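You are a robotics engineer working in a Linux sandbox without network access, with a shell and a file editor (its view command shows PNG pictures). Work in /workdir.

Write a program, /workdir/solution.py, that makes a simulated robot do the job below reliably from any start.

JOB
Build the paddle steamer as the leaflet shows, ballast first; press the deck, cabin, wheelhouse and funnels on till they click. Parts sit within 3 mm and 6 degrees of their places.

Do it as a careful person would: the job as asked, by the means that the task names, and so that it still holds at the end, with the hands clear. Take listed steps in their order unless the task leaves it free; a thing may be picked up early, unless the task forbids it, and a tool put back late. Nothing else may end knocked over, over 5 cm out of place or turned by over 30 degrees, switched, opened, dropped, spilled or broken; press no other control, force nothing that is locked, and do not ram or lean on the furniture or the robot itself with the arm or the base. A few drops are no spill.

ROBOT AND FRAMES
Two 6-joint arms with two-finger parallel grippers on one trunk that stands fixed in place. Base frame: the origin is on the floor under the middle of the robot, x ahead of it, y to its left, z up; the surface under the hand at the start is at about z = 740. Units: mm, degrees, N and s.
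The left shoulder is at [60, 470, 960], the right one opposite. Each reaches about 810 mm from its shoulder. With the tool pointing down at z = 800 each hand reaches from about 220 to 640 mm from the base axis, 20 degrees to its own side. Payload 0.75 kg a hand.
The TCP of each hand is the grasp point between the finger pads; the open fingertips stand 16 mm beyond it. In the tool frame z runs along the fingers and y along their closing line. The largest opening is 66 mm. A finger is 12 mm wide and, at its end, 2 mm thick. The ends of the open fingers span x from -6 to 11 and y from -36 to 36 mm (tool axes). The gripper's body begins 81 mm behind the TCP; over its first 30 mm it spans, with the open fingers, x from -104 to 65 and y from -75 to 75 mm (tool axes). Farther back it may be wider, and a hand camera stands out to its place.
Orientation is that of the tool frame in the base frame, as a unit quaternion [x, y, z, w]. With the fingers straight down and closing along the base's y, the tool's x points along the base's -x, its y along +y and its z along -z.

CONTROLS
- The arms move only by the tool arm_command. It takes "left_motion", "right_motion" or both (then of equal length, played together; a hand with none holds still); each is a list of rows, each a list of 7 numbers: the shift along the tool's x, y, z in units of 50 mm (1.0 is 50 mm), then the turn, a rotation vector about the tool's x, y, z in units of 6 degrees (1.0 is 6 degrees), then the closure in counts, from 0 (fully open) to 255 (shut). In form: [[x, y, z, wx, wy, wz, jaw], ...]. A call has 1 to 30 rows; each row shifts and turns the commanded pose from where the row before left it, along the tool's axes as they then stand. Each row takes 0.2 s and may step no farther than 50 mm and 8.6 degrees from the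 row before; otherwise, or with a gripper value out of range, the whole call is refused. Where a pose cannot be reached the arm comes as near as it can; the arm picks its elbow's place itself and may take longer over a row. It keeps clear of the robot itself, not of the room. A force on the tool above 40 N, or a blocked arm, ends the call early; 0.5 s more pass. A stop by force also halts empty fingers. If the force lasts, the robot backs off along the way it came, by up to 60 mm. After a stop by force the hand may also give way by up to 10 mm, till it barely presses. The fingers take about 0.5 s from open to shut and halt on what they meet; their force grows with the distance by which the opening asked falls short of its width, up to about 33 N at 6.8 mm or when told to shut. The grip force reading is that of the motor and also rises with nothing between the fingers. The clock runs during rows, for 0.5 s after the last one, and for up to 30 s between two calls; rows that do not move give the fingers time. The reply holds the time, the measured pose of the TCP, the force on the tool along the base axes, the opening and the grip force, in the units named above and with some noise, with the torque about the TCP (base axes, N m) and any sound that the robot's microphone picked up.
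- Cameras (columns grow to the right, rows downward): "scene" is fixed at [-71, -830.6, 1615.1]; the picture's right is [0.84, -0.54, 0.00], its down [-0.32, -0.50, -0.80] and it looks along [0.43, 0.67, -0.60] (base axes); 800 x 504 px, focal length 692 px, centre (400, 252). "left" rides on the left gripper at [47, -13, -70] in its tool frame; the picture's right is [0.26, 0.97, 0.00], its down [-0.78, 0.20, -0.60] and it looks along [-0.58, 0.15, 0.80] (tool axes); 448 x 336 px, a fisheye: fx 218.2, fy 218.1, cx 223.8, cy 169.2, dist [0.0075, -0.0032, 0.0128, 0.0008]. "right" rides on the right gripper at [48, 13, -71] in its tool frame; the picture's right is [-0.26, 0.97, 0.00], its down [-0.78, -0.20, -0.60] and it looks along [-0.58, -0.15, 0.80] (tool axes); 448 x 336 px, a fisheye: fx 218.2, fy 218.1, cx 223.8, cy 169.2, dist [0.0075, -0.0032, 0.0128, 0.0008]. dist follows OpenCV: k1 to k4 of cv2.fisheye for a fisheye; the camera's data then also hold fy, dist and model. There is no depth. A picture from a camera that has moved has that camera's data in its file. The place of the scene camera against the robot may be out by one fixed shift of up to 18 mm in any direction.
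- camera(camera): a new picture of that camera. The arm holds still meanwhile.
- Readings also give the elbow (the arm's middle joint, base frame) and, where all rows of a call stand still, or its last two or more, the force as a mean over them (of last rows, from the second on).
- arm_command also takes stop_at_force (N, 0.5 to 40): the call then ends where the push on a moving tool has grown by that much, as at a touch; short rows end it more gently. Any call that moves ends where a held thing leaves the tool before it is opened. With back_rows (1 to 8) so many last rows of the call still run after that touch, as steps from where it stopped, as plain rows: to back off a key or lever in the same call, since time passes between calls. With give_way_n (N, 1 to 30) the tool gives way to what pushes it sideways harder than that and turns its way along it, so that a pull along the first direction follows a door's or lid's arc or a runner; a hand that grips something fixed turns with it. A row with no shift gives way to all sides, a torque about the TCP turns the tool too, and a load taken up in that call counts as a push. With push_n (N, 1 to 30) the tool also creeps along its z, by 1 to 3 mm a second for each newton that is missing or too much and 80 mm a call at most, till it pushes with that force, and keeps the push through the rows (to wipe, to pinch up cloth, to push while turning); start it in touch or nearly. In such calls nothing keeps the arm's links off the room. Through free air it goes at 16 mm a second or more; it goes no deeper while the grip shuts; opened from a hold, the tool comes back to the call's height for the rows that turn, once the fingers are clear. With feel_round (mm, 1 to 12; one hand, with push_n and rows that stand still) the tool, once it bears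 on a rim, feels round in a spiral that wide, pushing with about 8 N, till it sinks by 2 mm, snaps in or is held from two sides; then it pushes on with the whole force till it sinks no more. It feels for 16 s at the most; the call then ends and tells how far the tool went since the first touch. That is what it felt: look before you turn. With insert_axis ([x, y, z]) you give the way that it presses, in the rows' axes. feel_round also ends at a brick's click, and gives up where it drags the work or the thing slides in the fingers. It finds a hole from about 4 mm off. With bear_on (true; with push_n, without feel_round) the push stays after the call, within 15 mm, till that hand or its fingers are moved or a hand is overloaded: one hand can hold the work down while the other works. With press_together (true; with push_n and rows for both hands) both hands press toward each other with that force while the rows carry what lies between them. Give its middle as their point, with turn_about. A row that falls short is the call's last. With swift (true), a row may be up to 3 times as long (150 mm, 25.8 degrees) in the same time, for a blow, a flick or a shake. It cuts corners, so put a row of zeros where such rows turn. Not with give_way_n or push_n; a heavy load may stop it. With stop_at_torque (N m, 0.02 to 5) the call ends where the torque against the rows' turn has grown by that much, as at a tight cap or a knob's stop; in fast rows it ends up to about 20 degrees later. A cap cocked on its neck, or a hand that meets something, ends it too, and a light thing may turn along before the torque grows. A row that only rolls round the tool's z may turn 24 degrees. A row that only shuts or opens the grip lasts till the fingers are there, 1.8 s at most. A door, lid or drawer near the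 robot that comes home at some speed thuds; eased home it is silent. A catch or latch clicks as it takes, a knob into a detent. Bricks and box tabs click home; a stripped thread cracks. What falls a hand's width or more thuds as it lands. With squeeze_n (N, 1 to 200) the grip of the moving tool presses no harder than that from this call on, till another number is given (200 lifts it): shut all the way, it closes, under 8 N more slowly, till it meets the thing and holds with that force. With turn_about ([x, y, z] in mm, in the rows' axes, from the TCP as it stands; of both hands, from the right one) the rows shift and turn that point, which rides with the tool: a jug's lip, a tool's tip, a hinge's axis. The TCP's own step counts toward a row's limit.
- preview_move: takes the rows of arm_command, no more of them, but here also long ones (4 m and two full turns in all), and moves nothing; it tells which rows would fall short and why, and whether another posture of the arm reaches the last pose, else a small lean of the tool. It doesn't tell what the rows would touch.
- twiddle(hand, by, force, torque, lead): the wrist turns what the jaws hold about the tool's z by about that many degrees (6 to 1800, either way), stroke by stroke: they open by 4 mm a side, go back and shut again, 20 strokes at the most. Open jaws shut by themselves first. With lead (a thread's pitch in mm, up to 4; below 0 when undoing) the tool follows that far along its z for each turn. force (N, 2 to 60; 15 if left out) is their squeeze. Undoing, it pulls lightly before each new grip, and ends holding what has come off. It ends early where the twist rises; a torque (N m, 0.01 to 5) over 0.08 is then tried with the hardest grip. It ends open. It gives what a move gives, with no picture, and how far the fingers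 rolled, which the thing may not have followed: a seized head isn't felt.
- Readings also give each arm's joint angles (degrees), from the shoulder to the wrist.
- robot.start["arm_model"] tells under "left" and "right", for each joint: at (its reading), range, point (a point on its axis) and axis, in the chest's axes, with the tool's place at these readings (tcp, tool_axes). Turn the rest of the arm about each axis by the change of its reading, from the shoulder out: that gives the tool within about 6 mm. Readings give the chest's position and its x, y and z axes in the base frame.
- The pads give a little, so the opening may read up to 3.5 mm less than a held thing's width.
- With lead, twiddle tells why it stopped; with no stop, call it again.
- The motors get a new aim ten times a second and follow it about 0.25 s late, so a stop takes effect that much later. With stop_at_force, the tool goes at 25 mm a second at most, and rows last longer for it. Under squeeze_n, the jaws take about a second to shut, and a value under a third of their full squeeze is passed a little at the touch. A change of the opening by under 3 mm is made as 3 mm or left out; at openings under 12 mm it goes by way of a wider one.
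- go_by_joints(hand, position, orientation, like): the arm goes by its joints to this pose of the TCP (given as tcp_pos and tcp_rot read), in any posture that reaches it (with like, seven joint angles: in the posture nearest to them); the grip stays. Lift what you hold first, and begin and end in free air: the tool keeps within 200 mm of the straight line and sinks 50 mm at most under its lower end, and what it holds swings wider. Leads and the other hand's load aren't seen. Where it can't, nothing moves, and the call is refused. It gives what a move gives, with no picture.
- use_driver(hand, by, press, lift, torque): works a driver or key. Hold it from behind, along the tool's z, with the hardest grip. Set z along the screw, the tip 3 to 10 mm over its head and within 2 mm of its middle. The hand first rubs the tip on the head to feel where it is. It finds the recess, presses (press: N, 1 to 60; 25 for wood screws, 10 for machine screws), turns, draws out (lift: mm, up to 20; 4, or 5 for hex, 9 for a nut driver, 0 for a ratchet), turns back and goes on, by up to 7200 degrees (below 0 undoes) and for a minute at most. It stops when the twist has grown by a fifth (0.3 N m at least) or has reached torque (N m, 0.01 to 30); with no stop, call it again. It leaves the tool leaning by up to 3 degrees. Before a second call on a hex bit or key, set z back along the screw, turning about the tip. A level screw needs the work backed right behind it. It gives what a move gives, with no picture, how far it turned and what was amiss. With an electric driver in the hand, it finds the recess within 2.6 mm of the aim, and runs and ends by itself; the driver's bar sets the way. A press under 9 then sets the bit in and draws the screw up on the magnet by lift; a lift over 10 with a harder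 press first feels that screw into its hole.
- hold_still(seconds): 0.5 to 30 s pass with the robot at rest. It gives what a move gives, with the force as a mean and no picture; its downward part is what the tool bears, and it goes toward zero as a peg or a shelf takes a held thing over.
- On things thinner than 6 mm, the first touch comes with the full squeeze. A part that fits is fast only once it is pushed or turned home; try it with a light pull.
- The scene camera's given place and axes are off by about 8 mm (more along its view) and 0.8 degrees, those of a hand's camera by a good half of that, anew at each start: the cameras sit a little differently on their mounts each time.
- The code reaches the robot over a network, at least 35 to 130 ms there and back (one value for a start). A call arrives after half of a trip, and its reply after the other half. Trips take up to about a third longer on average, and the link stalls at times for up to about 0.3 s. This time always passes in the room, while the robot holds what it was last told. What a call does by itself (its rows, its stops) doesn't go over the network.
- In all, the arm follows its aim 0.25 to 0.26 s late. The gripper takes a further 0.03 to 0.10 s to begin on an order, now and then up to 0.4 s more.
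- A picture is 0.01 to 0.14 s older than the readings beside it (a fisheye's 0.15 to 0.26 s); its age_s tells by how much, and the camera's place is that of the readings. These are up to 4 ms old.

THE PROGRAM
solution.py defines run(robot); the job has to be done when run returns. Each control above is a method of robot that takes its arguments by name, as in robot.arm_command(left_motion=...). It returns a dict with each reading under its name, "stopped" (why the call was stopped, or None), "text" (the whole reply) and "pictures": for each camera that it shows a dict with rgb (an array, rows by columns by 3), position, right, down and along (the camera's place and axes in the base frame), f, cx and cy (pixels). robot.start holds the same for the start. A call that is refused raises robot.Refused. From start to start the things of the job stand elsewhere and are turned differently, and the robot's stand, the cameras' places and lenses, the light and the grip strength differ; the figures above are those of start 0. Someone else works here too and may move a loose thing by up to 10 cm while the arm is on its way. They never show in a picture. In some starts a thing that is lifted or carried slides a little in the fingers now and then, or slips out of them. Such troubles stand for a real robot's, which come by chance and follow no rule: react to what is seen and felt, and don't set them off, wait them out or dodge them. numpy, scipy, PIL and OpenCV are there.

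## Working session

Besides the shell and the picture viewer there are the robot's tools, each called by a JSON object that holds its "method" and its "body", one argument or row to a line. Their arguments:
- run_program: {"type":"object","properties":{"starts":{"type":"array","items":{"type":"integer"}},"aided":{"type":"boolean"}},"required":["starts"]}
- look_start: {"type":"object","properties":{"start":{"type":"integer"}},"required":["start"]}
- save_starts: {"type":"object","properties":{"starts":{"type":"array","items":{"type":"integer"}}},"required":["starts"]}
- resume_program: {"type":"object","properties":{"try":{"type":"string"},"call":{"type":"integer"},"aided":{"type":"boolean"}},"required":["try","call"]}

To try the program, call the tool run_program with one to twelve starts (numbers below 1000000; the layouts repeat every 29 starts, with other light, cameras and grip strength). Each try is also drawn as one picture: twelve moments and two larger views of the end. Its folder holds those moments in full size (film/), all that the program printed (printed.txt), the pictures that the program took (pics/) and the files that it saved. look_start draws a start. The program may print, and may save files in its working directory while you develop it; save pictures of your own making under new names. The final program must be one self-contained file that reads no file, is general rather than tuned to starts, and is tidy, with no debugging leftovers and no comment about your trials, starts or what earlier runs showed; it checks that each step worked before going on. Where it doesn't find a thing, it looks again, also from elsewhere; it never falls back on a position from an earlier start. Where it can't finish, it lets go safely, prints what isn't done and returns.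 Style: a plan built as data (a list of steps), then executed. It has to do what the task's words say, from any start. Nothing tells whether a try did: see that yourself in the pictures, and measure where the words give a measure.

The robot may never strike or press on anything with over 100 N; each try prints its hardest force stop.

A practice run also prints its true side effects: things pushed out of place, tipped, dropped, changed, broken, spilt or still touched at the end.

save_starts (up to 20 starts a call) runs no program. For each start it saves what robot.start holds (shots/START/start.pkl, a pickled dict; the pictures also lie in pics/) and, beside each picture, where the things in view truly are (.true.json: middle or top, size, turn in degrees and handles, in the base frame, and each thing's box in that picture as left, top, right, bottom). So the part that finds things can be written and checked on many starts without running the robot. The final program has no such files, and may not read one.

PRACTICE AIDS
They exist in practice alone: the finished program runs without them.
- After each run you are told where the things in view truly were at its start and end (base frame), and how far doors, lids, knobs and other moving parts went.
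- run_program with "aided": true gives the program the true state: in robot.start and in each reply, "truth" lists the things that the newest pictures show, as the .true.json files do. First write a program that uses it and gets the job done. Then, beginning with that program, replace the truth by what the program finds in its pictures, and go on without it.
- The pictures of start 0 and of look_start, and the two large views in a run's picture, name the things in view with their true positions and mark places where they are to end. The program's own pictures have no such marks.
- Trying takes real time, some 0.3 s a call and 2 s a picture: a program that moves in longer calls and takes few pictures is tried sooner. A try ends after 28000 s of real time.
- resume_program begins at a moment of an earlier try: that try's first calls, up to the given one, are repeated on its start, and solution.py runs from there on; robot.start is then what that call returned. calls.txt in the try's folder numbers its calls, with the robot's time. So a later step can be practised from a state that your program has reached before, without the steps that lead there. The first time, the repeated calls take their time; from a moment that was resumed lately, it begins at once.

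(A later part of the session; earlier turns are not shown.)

View /workdir/runs/003_start0/film.png

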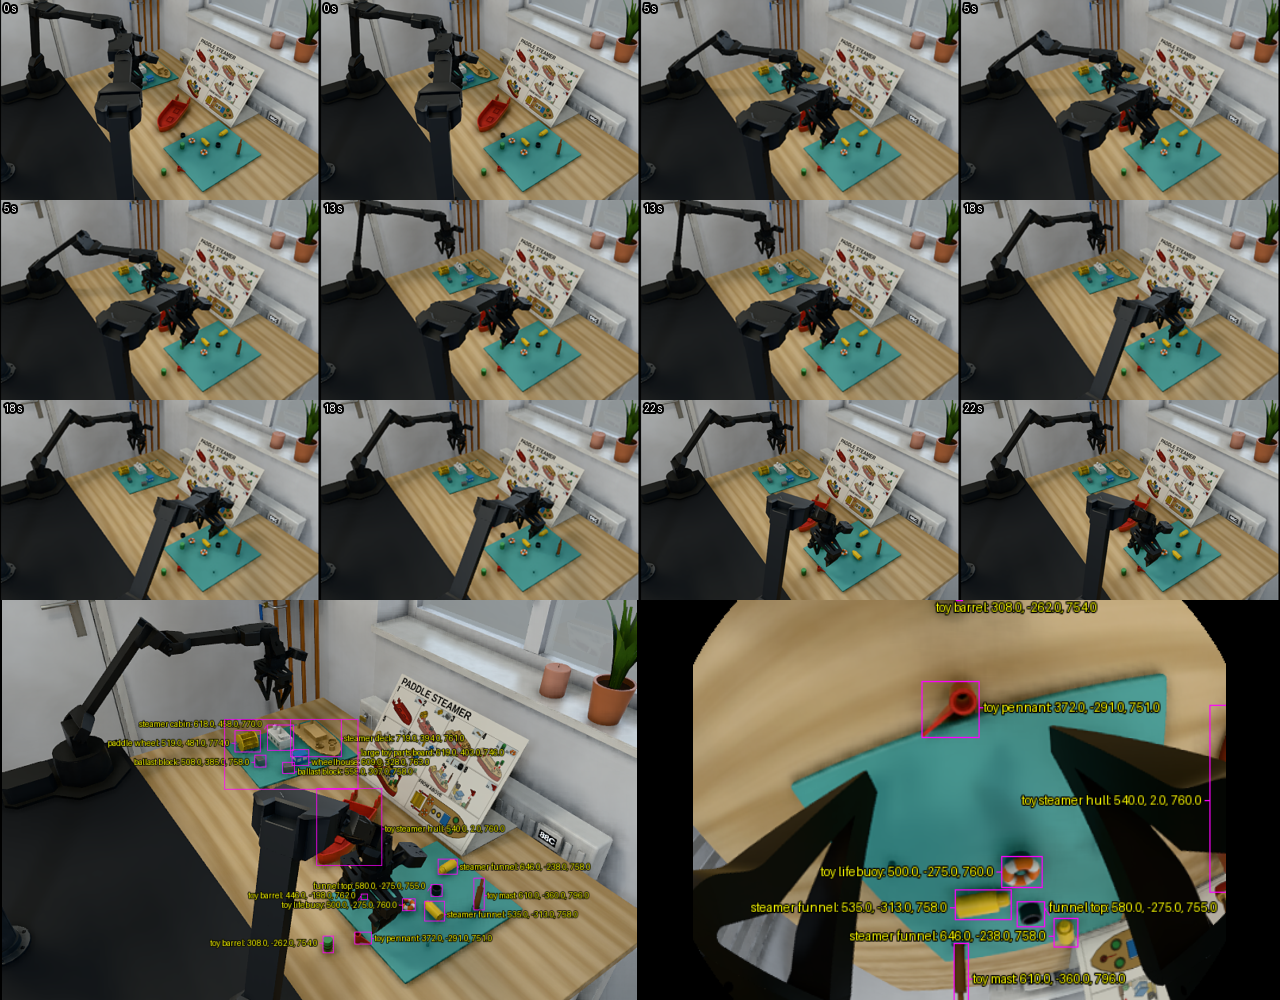

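```bash
cd /workdir && cat > mont.py <<'E'
import sys, cv2, numpy as np
# usage: mont.py out scale cols files...
out,sc,cols=sys.argv[1],float(sys.argv[2]),int(sys.argv[3])
ims=[]
for f in sys.argv[4:]:
    im=cv2.imread(f); im=cv2.resize(im,None,fx=sc,fy=sc,interpolation=cv2.INTER_CUBIC if sc>1 else cv2.INTER_AREA)
    cv2.putText(im,f.split('/')[-1][:-4],(4,14),0,.5,(0,255,255),1); ims.append(im)
h=max(i.shape[0] for i in ims); w=max(i.shape[1] for i in ims)
ims=[cv2.copyMakeBorder(i,0,h-i.shape[0],0,w-i.shape[1],0) for i in ims]
while len(ims)%cols: ims.append(np.zeros_like(ims[0]))
cv2.imwrite(out,np.vstack([np.hstack(ims[i:i+cols]) for i in range(0,len(ims),cols)]))
E
P=runs/003_start0/pics; python3 mont.py v/m.png 1.6 2 $P/007_left.png $P/011_left.png $P/016_left.png $P/018_left.png $P/021_right.png $P/023_right.png
```

```text
(no output)
```

View /workdir/v/m.png

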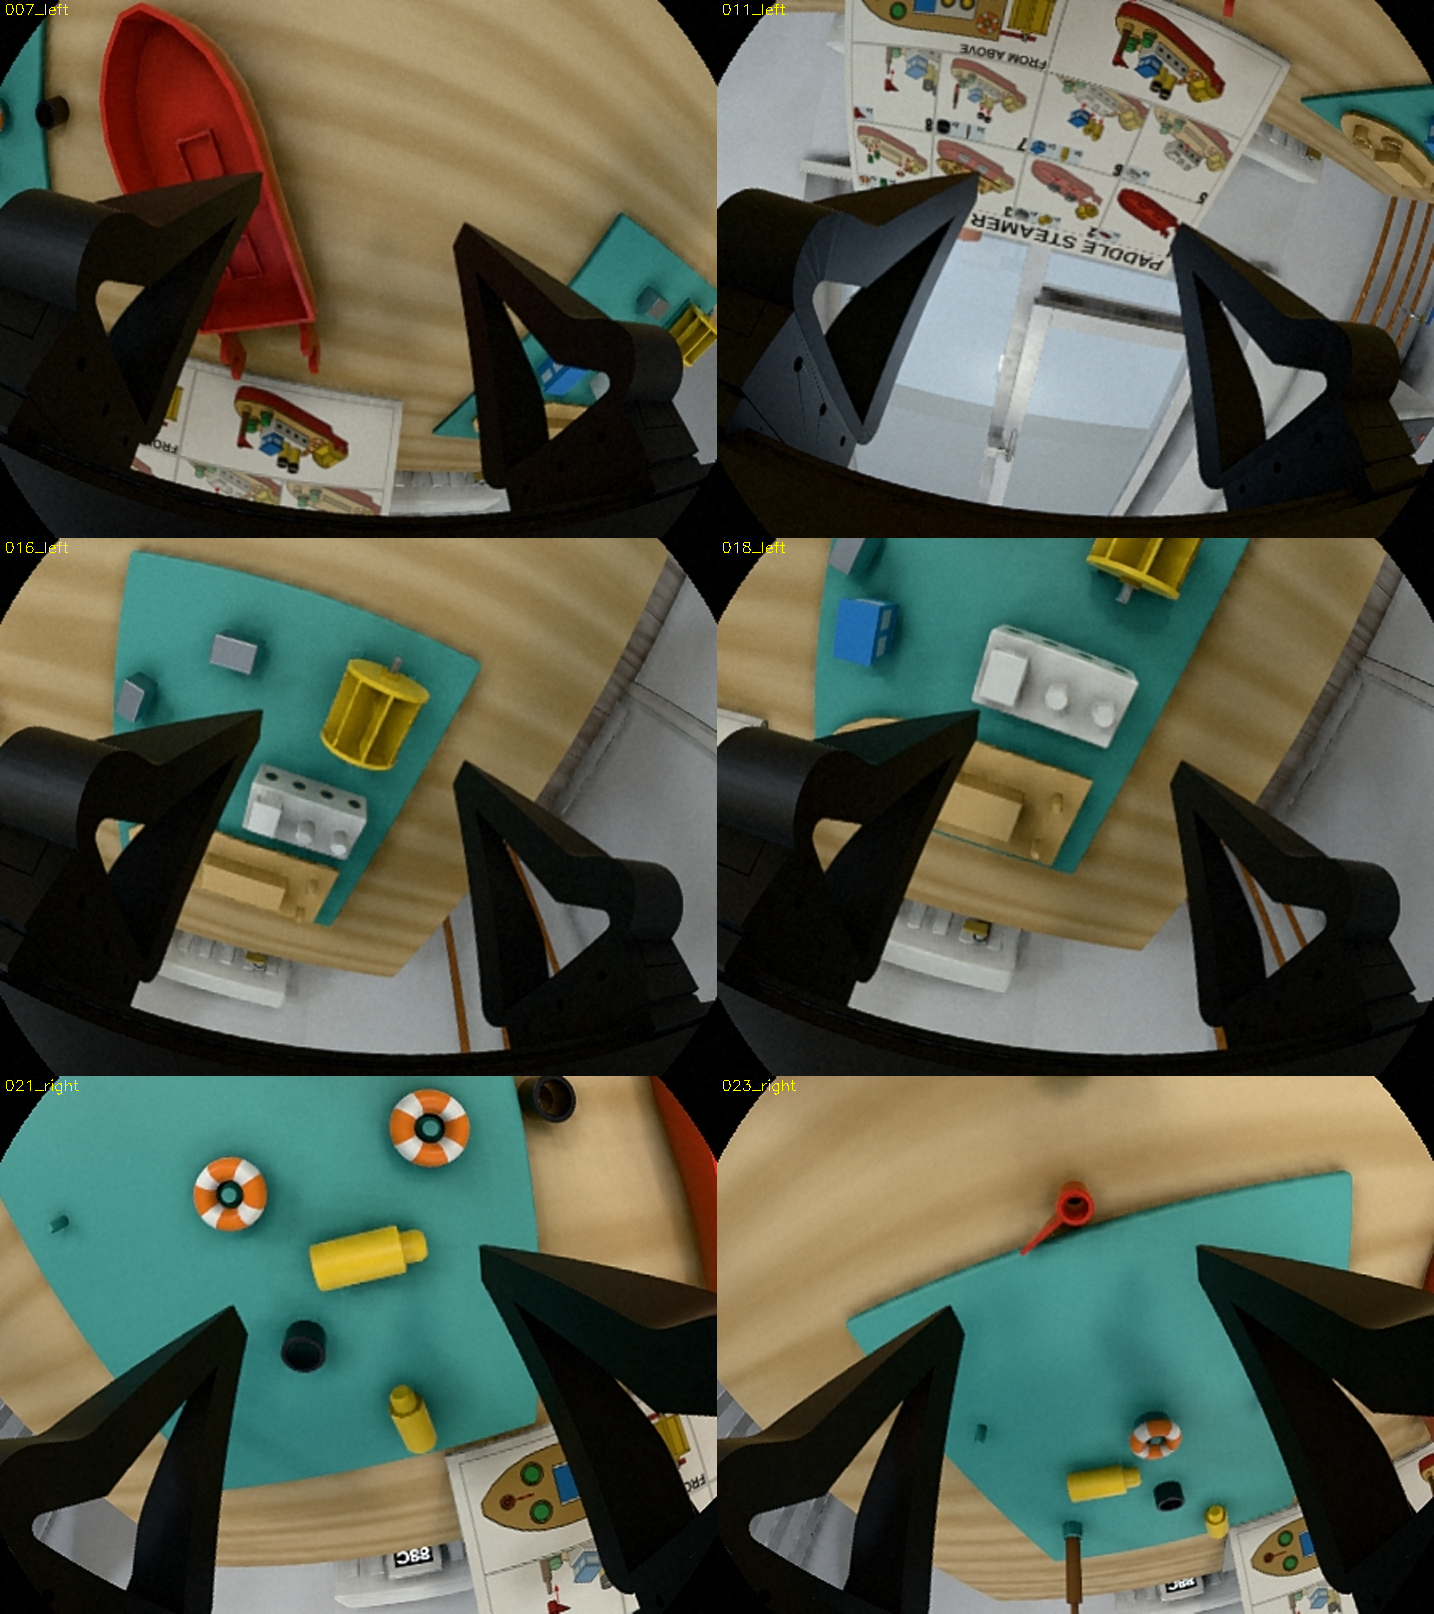

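```bash
cd /workdir && pip list 2>/dev/null | head -40; which gcc cc; lscpu | grep -E "Model name|Flags" | cut -c1-300; python3 -c "
import pickle, numpy as np
from scipy.spatial.transform import Rotation as Rot
np.set_printoptions(suppress=True,precision=3,linewidth=200)
for s in range(0,29,3):
    d=pickle.load(open(f'shots/{s}/start.pkl','rb'))
    print(s,d['chest position'],d['arm_model']['left']['point'][1],d['left_tcp_pos'],d['right_tcp_pos'])
    for h in ('left','right'):
        p=d['pictures'][h]; R=Rot.from_quat(d[h+'_tcp_rot']).as_matrix()
        print('  ',p['f'],p['fy'],p['cx'],p['cy'],p['dist'],R.T@(p['position']-d[h+'_tcp_pos']),R.T@p['along'],p['rgb'].shape)
    p=d['pictures']['scene']; print('  ',p['position'],p['f'],p['rgb'].shape)
"
```

```text
0 [-0.0, 0.1, 959.9] [60.0, 470.0, 0.0] [375.0, 182.8, 997.0] [267.4, -109.4, 1059.7]
   218.2 218.1 223.8 169.2 [ 0.007 -0.003  0.013  0.001] [ 47.515 -13.4   -70.249] [-0.578  0.153  0.801] (336, 448, 3)
   218.2 218.1 223.8 169.2 [ 0.007 -0.003  0.013  0.001] [ 48.068  12.495 -71.858] [-0.577 -0.153  0.802] (336, 448, 3)
   [ -71.  -830.6 1615.1] 692.4 (504, 800, 3)
3 [-0.2, -0.0, 960.1] [60.0, 470.0, 0.0] [329.2, 129.4, 1045.8] [329.8, -125.7, 982.7]
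   218.2 218.1 223.8 169.2 [ 0.007 -0.003  0.013  0.001] [ 47.056 -12.644 -71.913] [-0.576  0.152  0.803] (336, 448, 3)
   218.2 218.1 223.8 169.2 [ 0.007 -0.003  0.013  0.001] [ 47.908  12.699 -71.568] [-0.577 -0.153  0.803] (336, 448, 3)
   [ -20.  -871.7 1741.1] 680.4 (504, 800, 3)
6 [-0.1, -0.0, 960.0] [60.0, 470.0, 0.0] [267.3, 112.1, 1071.0] [273.9, -90.7, 1075.1]
   218.2 218.1 223.8 169.2 [ 0.007 -0.003  0.013  0.001] [ 48.835 -13.104 -71.666] [-0.577  0.152  0.802] (336, 448, 3)
   218.2 218.1 223.8 169.2 [ 0.007 -0.003  0.013  0.001] [ 47.824  11.997 -71.745] [-0.576 -0.152  0.803] (336, 448, 3)
   [ 210.7  727.7 1575. ] 595.6 (504, 800, 3)
9 [-0.2, -0.0, 960.0] [60.0, 470.0, 0.0] [277.2, 85.0, 1081.6] [319.2, -151.4, 1047.4]
   218.2 218.1 223.8 169.2 [ 0.007 -0.003  0.013  0.001] [ 48.921 -13.198 -71.958] [-0.575  0.154  0.804] (336, 448, 3)
   218.2 218.1 223.8 169.2 [ 0.007 -0.003  0.013  0.001] [ 48.236  12.627 -72.24 ] [-0.576 -0.154  0.803] (336, 448, 3)
   [ 156.9 -447.9 1712.9] 494.3 (504, 800, 3)
12 [0.2, -0.1, 960.0] [60.0, 470.0, 0.0] [280.3, 71.1, 1042.9] [354.6, -220.7, 1026.9]
   218.2 218.1 223.8 169.2 [ 0.007 -0.003  0.013  0.001] [ 47.255 -12.249 -71.703] [-0.577  0.153  0.803] (336, 448, 3)
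   218.2 218.1 223.8 169.2 [ 0.007 -0.003  0.013  0.001] [ 47.952  12.836 -71.701] [-0.577 -0.152  0.803] (336, 448, 3)
   [ 142.7 -777.2 1913.4] 612.9 (504, 800, 3)
15 [0.1, -0.1, 960.0] [60.0, 470.0, 0.0] [343.3, 80.6, 1020.2] [355.2, -218.7, 1014.8]
   218.2 218.1 223.8 169.2 [ 0.007 -0.003  0.013  0.001] [ 48.933 -12.392 -71.954] [-0.578  0.151  0.802] (336, 448, 3)
   218.2 218.1 223.8 169.2 [ 0.007 -0.003  0.013  0.001] [ 48.074  12.721 -71.696] [-0.578 -0.155  0.801] (336, 448, 3)
   [ -50.1 -618.4 1611.6] 505.6 (504, 800, 3)
18 [0.1, 0.1, 960.0] [60.0, 470.0, 0.0] [307.7, 176.2, 1075.7] [326.2, -134.8, 1013.9]
   218.2 218.1 223.8 169.2 [ 0.007 -0.003  0.013  0.001] [ 47.782 -11.801 -71.661] [-0.577  0.151  0.803] (336, 448, 3)
   218.2 218.1 223.8 169.2 [ 0.007 -0.003  0.013  0.001] [ 48.224  13.193 -71.678] [-0.576 -0.154  0.803] (336, 448, 3)
   [ 130.9  806.3 1373.4] 664.9 (504, 800, 3)
21 [-0.1, 0.1, 960.0] [60.0, 470.0, 0.0] [351.9, 29.2, 1001.8] [356.4, -314.8, 1054.6]
   218.2 218.1 223.8 169.2 [ 0.007 -0.003  0.013  0.001] [ 48.023 -13.347 -71.713] [-0.577  0.151  0.802] (336, 448, 3)
   218.2 218.1 223.8 169.2 [ 0.007 -0.003  0.013  0.001] [ 47.667  12.619 -71.456] [-0.577 -0.156  0.802] (336, 448, 3)
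   [ 123.9   94.1 1823.2] 583.4 (504, 800, 3)
24 [-0.2, -0.0, 960.1] [60.0, 470.0, 0.0] [275.5, 89.3, 1068.7] [304.9, -179.4, 1074.3]
   218.2 218.1 223.8 169.2 [ 0.007 -0.003  0.013  0.001] [ 47.607 -13.252 -71.711] [-0.576  0.152  0.803] (336, 448, 3)
   218.2 218.1 223.8 169.2 [ 0.007 -0.003  0.013  0.001] [ 48.081  12.744 -71.746] [-0.577 -0.153  0.803] (336, 448, 3)
   [ -88.1  519.6 1971.9] 692.4 (504, 800, 3)
27 [0.0, -0.1, 960.1] [60.0, 470.0, 0.0] [280.9, 69.1, 1060.3] [355.2, -219.3, 1008.2]
   218.2 218.1 223.8 169.2 [ 0.007 -0.003  0.013  0.001] [ 48.489 -11.608 -71.692] [-0.577  0.152  0.803] (336, 448, 3)
   218.2 218.1 223.8 169.2 [ 0.007 -0.003  0.013  0.001] [ 48.333  13.318 -72.193] [-0.576 -0.154  0.803] (336, 448, 3)
   [ 259.4 -570.1 1659.9] 455.8 (504, 800, 3)which: no gcc in (/usr/local/sbin:/usr/local/bin:/usr/sbin:/usr/bin:/sbin:/bin)
which: no cc in (/usr/local/sbin:/usr/local/bin:/usr/sbin:/usr/bin:/sbin:/bin)
bash: lscpu: command not found
```

```bash
mkdir -p /workdir/dev && cd /workdir && cat > dev/ex.py <<'E'
import numpy as np, time, pickle
from scipy.spatial.transform import Rotation as Rot
np.set_printoptions(suppress=True,precision=2,linewidth=200)
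def rv(v): return Rot.from_rotvec(v).as_matrix()
def rx(a): return rv([np.radians(a),0,0])
def ry(a): return rv([0,np.radians(a),0])
def rz(a): return rv([0,0,np.radians(a)])
DOWN=np.diag([-1.,1,-1])
SIDE={'left':1,'right':-1}
L1,L2,L3,BEND=np.hypot(300,60),300.,199.7,np.degrees(np.arctan2(60,300))
LIM=np.array([[-175,175],[-104,70],[2,178],[-175,175],[-105,126],[-175,175.]])
def fk(h,q):
    s=SIDE[h]
    R=rz(-s*q[0])@ry(q[1]); p=np.array([60,470*s,960.])+R@[60,0,300]
    R=R@ry(q[2]-90); p=p+R@[300,0,0]
    R=R@rx(-s*q[3])@ry(q[4])@rx(-s*q[5])
    return p+R@[L3,0,0], R@ry(90)
def ik(h,p,R):
    s=SIDE[h]
    w=p-L3*R[:,2]-[60,470*s,960]
    az=np.degrees(np.arctan2(w[1],w[0])); d=np.linalg.norm(w)
    if d>L1+L2-3: return None
    a=np.degrees(np.arccos((L1*L1+d*d-L2*L2)/(2*L1*d))); e=np.degrees(np.arccos((d*d-L1*L1-L2*L2)/(2*L1*L2)))
    q1=np.degrees(np.arctan2(np.hypot(w[0],w[1]),w[2]))-a-BEND; q2=e+BEND
    M=(rz(az)@ry(q1+q2-90)).T@R@ry(-90)
    a,b,c=Rot.from_matrix(M).as_euler('XYX',degrees=True)
    return np.array([-s*az,q1,q2,-s*a,b,-s*c])
def ok(q,m=4): return q is not None and (q>LIM[:,0]+m).all() and (q<LIM[:,1]-m).all()
def pose(r,h):
    return np.array(r[h+'_tcp_pos'],float), Rot.from_quat(r[h+'_tcp_rot']).as_matrix()
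def rows_to(p0,R0,p1,R1,jaw,step=30,ang=7):
    w=Rot.from_matrix(R0.T@R1).as_rotvec()
    n=int(max(1,np.ceil(np.linalg.norm(p1-p0)/step),np.ceil(np.degrees(np.linalg.norm(w))/ang)))
    out=[]
    for i in range(n):
        R=R0@rv(w*i/n)
        out.append([*(R.T@(p1-p0)/n/50),*(np.degrees(w)/n/6),jaw])
    return [[float(x) for x in r] for r in out]
class Ex:
    def __init__(s,robot):
        s.robot=robot; s.r=robot.start; s.log=[]; s.cmd={h:pose(s.r,h) for h in SIDE}; s.jaw={h:0 for h in SIDE}
        s.q={h:ik(h,*s.cmd[h]) for h in SIDE}
    def rows(s,h,rows,**k):
        for i in range(0,len(rows),30):
            s.r=s.robot.arm_command(**{h+'_motion':rows[i:i+30]},**k)
            if s.r['stopped']: print('STOP',s.r['text'][:300]); s.cmd[h]=pose(s.r,h); break
        return s.r
    def go(s,h,p,R,jaw=None,step=30,**k):
        if jaw is not None: s.jaw[h]=jaw
        p=np.array(p,float); rows=rows_to(*s.cmd[h],p,R,s.jaw[h],step); s.cmd[h]=(p,R)
        return s.rows(h,rows,**k)
    def goj(s,h,p,R,lift=0):
        """joint-interpolated move"""
        q0=ik(h,*s.cmd[h]); q1=ik(h,np.array(p,float),R)
        if not ok(q1): print('unreach',h,p,q1); return None
        n=int(max(np.abs(q1-q0).max()/6,np.linalg.norm(p-s.cmd[h][0])/30,2*lift/30))+1
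        rows=[]; a=s.cmd[h]
        for i in range(1,n+1):
            t=i/n; b=fk(h,q0+(q1-q0)*t); b=(b[0]+[0,0,lift*min(1,4*t,4-4*t)],b[1])
            rows+=rows_to(*a,*b,s.jaw[h],45,8.4); a=b
        s.cmd[h]=a
        return s.rows(h,rows)
    def pic(s,h,tag=''):
        r=s.robot.camera(camera=h)
        s.log.append(dict(cam=h,tag=tag,pic=r['pictures'][h],truth=r.get('truth'),read={k:v for k,v in s.r.items() if k not in('pictures','truth')},cmd=dict(s.cmd)))
    def save(s): pickle.dump(s.log,open('log.pkl','wb'))
E
python3 -c "
import sys; sys.path.insert(0,'dev')
from ex import *
for s in (0,3,7):
  d=pickle.load(open(f'shots/{s}/start.pkl','rb'))
  for h in SIDE:
    p,R=pose(d,h); q=ik(h,p,R); print(q,d[h+'_joint angles'],fk(h,q)[0]-p, np.abs(fk(h,q)[1]-R).max())
print(ik('right',np.array([380.4, -288.6, 816.5]),Rot.from_quat([-0.002, 1.0, 0.002, -0.008]).as_matrix()),[29.2, 19.0, 0.0, 114.8, 0.9, 46.8, 28.3])
print(ik('left',np.array([613.5, 471.3, 888.1]),Rot.from_quat([0.001, 1.0, -0.005, -0.005]).as_matrix()),[-0.3, 46.3, 0.0, 50.6, 0.6, 83.8, -0.5])
"
```

```text
[42.31 14.52 82.89  0.1  83.89 42.07] [42.3, 14.6, 0.0, 82.8, 0.1, 83.9, 42.1] [ 0.  0. -0.] 4.163336342344337e-16
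[60.1  11.92 74.6  -0.02 94.66 59.87] [60.1, 12.0, 0.0, 74.4, 0.0, 94.8, 59.8] [0. 0. 0.] 3.3306690738754696e-16
[51.72 15.77 71.73 -0.08 93.89 51.48] [51.7, 15.8, 0.0, 71.7, 0.0, 93.9, 51.5] [ 0. -0.  0.] 4.440892098500626e-16
[51.96 17.07 81.91 -0.1  82.26 51.75] [51.9, 17.1, 0.0, 81.9, 0.0, 82.2, 51.7] [ 0.  0. -0.] 3.3306690738754696e-16
[52.34 19.03 73.05  0.   89.23 52.  ] [52.3, 19.1, 0.0, 72.9, 0.0, 89.3, 52.0] [-0. -0.  0.] 3.3306690738754696e-16
[33.88  9.44 83.73 -0.06 87.97 33.54] [33.9, 9.6, 0.0, 83.5, 0.0, 88.1, 33.5] [-0.  0.  0.] 1.9949319973733282e-16
[ 29.17  18.99 114.89   0.89  46.81  28.33] [29.2, 19.0, 0.0, 114.8, 0.9, 46.8, 28.3]
[-0.34 46.11 50.97  0.57 83.5  -0.52] [-0.3, 46.3, 0.0, 50.6, 0.6, 83.8, -0.5]
```

```bash
cd /workdir && cat >> dev/ex.py <<'E'
def rays(c,uv):
    uv=np.atleast_2d(np.array(uv,float))
    x=(uv[:,0]-c['cx'])/c['f']; y=(uv[:,1]-c['cy'])/c.get('fy',c['f'])
    if 'dist' in c:
        td=np.hypot(x,y)+1e-12; t=td.copy(); k=c['dist']
        for _ in range(8): t=td/(1+k[0]*t**2+k[1]*t**4+k[2]*t**6+k[3]*t**8)
        d=np.c_[x/td*np.sin(t),y/td*np.sin(t),np.cos(t)]
    else: d=np.c_[x,y,np.ones_like(x)]
    return d@np.array([c['right'],c['down'],c['along']])
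def onplane(c,uv,z):
    d=rays(c,uv); return c['position']+d*((z-c['position'][2])/d[:,2])[:,None]
E
python3 -c "
import sys; sys.path.insert(0,'dev')
from ex import *
import cv2
d=pickle.load(open(f'shots/0/start.pkl','rb')); c=d['pictures']['scene']
print(onplane(c,[[445,217],[580,322],[649,286],[410,374],[551,304],[655,390],[509,481],[163,196],[402,123]],740))
for z in (950,970,990,1010): print(onplane(c,[[504,93],[664,176]],z))
# top-down views
ims=[]
for s in range(29):
    c=pickle.load(open(f'shots/{s}/start.pkl','rb'))['pictures']['scene']
    X,Y=np.meshgrid(np.arange(950,100,-4.),np.arange(720,-720,-4.),indexing='ij')
    P=np.stack([X,Y,X*0+742],-1)-c['position']; P=P@np.array([c['right'],c['down'],c['along']]).T
    im=cv2.remap(c['rgb'],(c['f']*P[...,0]/P[...,2]+c['cx']).astype('f4'),(c['f']*P[...,1]/P[...,2]+c['cy']).astype('f4'),1)
    for x in range(200,1000,200): cv2.line(im,(0,(950-x)//4),(8,(950-x)//4),(255,255,0))
    cv2.putText(im,str(s),(10,20),0,.7,(255,255,0),2); ims.append(im)
ims.append(ims[0]*0)
cv2.imwrite('v/m.png',np.vstack([np.hstack(ims[i:i+5]) for i in range(0,30,5)])[...,::-1])
"
```

```text
[[ 724.07  215.79  740.  ]
 [ 729.77 -206.55  740.  ]
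 [ 920.68 -203.92  740.  ]
 [ 390.86 -144.64  740.  ]
 [ 719.47 -139.16  740.  ]
 [ 715.03 -396.35  740.  ]
 [ 395.81 -400.58  740.  ]
 [ 213.    651.44  740.  ]
 [ 901.36  669.8   740.  ]]
[[ 952.66  312.38  950.  ]
 [ 962.53 -146.    950.  ]]
[[ 921.88  278.01  970.  ]
 [ 931.45 -166.58  970.  ]]
[[ 891.1   243.64  990.  ]
 [ 900.37 -187.17  990.  ]]
[[ 860.31  209.27 1010.  ]
 [ 869.3  -207.76 1010.  ]]
```

View /workdir/v/m.png

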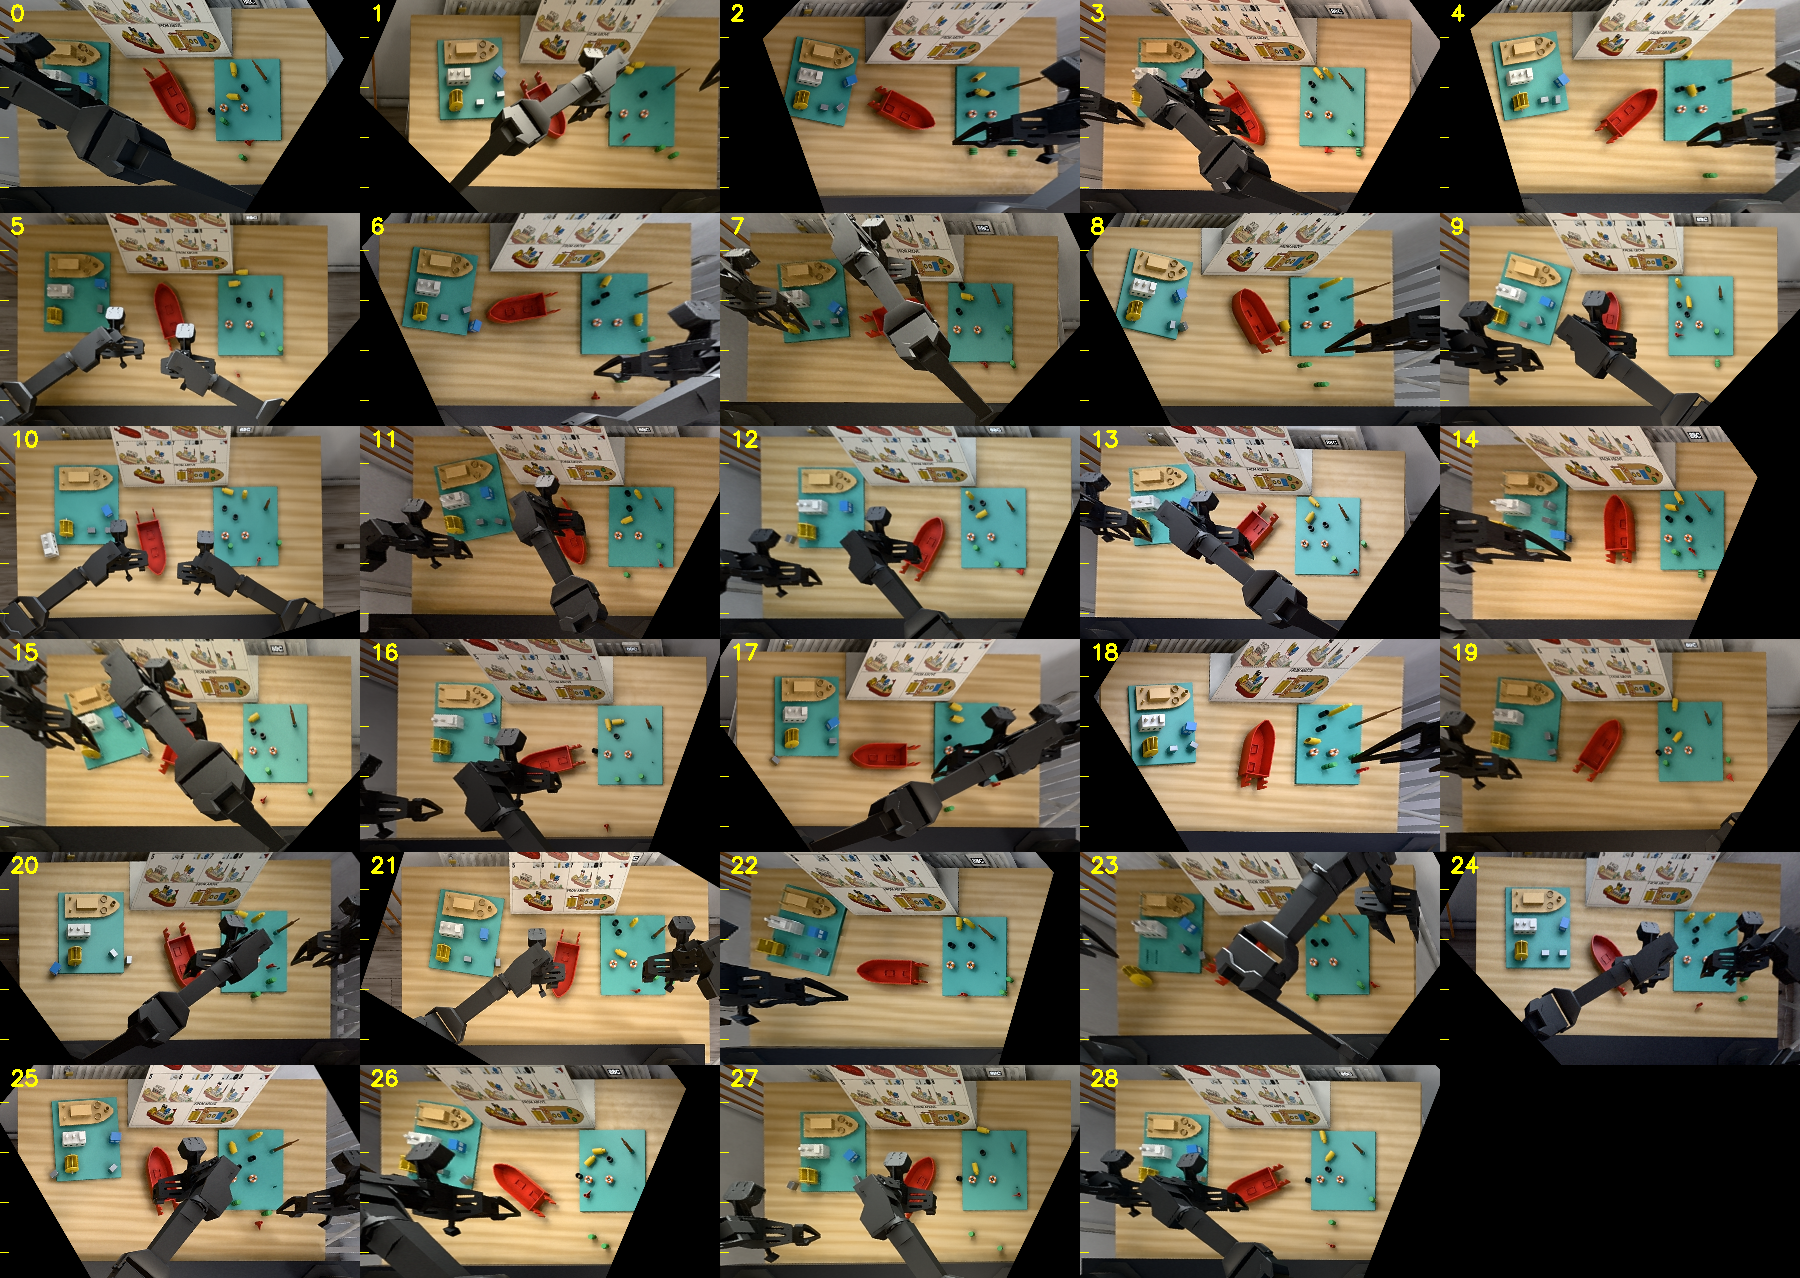

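```bash
cd /workdir && cat > solution.py <<'E'
import sys; sys.path.insert(0,'/workdir/dev')
from ex import *
def run(robot):
    e=Ex(robot)
    T=robot.start['truth']
    things=T if isinstance(T,list) else T['things']
    mast=[np.array(t['centre']) for t in things if t['name']=='toy mast'][0]
    def safe(h,p,R,top):
        g=np.array([[x,y,z] for x in np.linspace(-104,65,9) for y in np.linspace(-75,75,9) for z in (-81,-111)]+[[0,y,16] for y in(-36,36)]+[[x,y,-40] for x in (-25,15) for y in(-60,60)]+[[55,0,-55]])
        P=p+g@R.T
        if P[:,2].min()<max(top+8,790): return False
        if (P[:,0]>700+(P[:,2]-740)*.5-25)[np.abs(P[:,1]+50)<290].any(): return False
        if ((np.hypot(*(P[:,:2]-mast[:2]).T)<35)&(P[:,2]<862)).any(): return False
        return ok(ik(h,p,R),8) and ik(h,p,R)[4]>15
    def survey(h,name,c,top,n=6):
        c=np.array(c,float); cand=[]
        for yaw in range(-180,180,15):
            for tilt in (-35,-20,0,20,35):
              for roll in (0,):
                R=rz(yaw)@DOWN@ry(-tilt)
                for d in (35,45,55,70,85):
                    p=c-R@[18,0,d]
                    if safe(h,p,R,top):
                        cam=p+R@[48,0,-72]; v=cam-c; cand.append((p,R,v/np.linalg.norm(v),d,yaw,tilt)); break
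        if not cand: print('no view',name); return
        sel=[min(cand,key=lambda k:k[3]-50*k[2][2])]
        while len(sel)<n:
            sel.append(max(cand,key=lambda k:min(np.linalg.norm(k[2]-s[2]) for s in sel)-k[3]/200))
        sel.sort(key=lambda k:ik(h,k[0],k[1])[5])
        if abs(ik(h,*e.cmd[h])[5]-ik(h,*sel[0][:2])[5])>abs(ik(h,*e.cmd[h])[5]-ik(h,*sel[-1][:2])[5]): sel=sel[::-1]
        for p,R,v,d,yaw,tilt in sel:
            e.goj(h,p,R,lift=45)
            e.pic(h,name); print(len(e.log)-1,name,yaw,tilt,d,v)
    e.goj('left',[330,420,950],DOWN); e.goj('right',[330,-420,950],DOWN)
    e.pic('scene')
    seen={}
    for t in things:
        n=t['name']; c=np.array(t['centre']); top=t['foot_top_z'][1]
        if n in seen: continue
        seen[n]=1
        h='left' if c[1]>0 else 'right'
        ax=rz(t['yaw'])[:,0]
        p,R=e.cmd[h]; e.go(h,p+[0,0,max(0,900-p[2])],R) if ok(ik(h,p+[0,0,max(0,900-p[2])],R)) else None
        if 'hull' in n:
            for k in (-105,-10,80): survey(h,n,c+ax*k,top,5)
            e.goj(h,[330,420*SIDE[h],950],DOWN,lift=40)
        elif 'deck' in n:
            for k in (-70,0,65): survey(h,n,c+ax*k,top,4)
        elif 'mast' in n: survey(h,n,c+[0,0,30],800,4); survey(h,n,c-[0,0,30],800,3)
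        else: survey(h,n,c,top,5)
    e.save()
E
```

```text
(no output)
```

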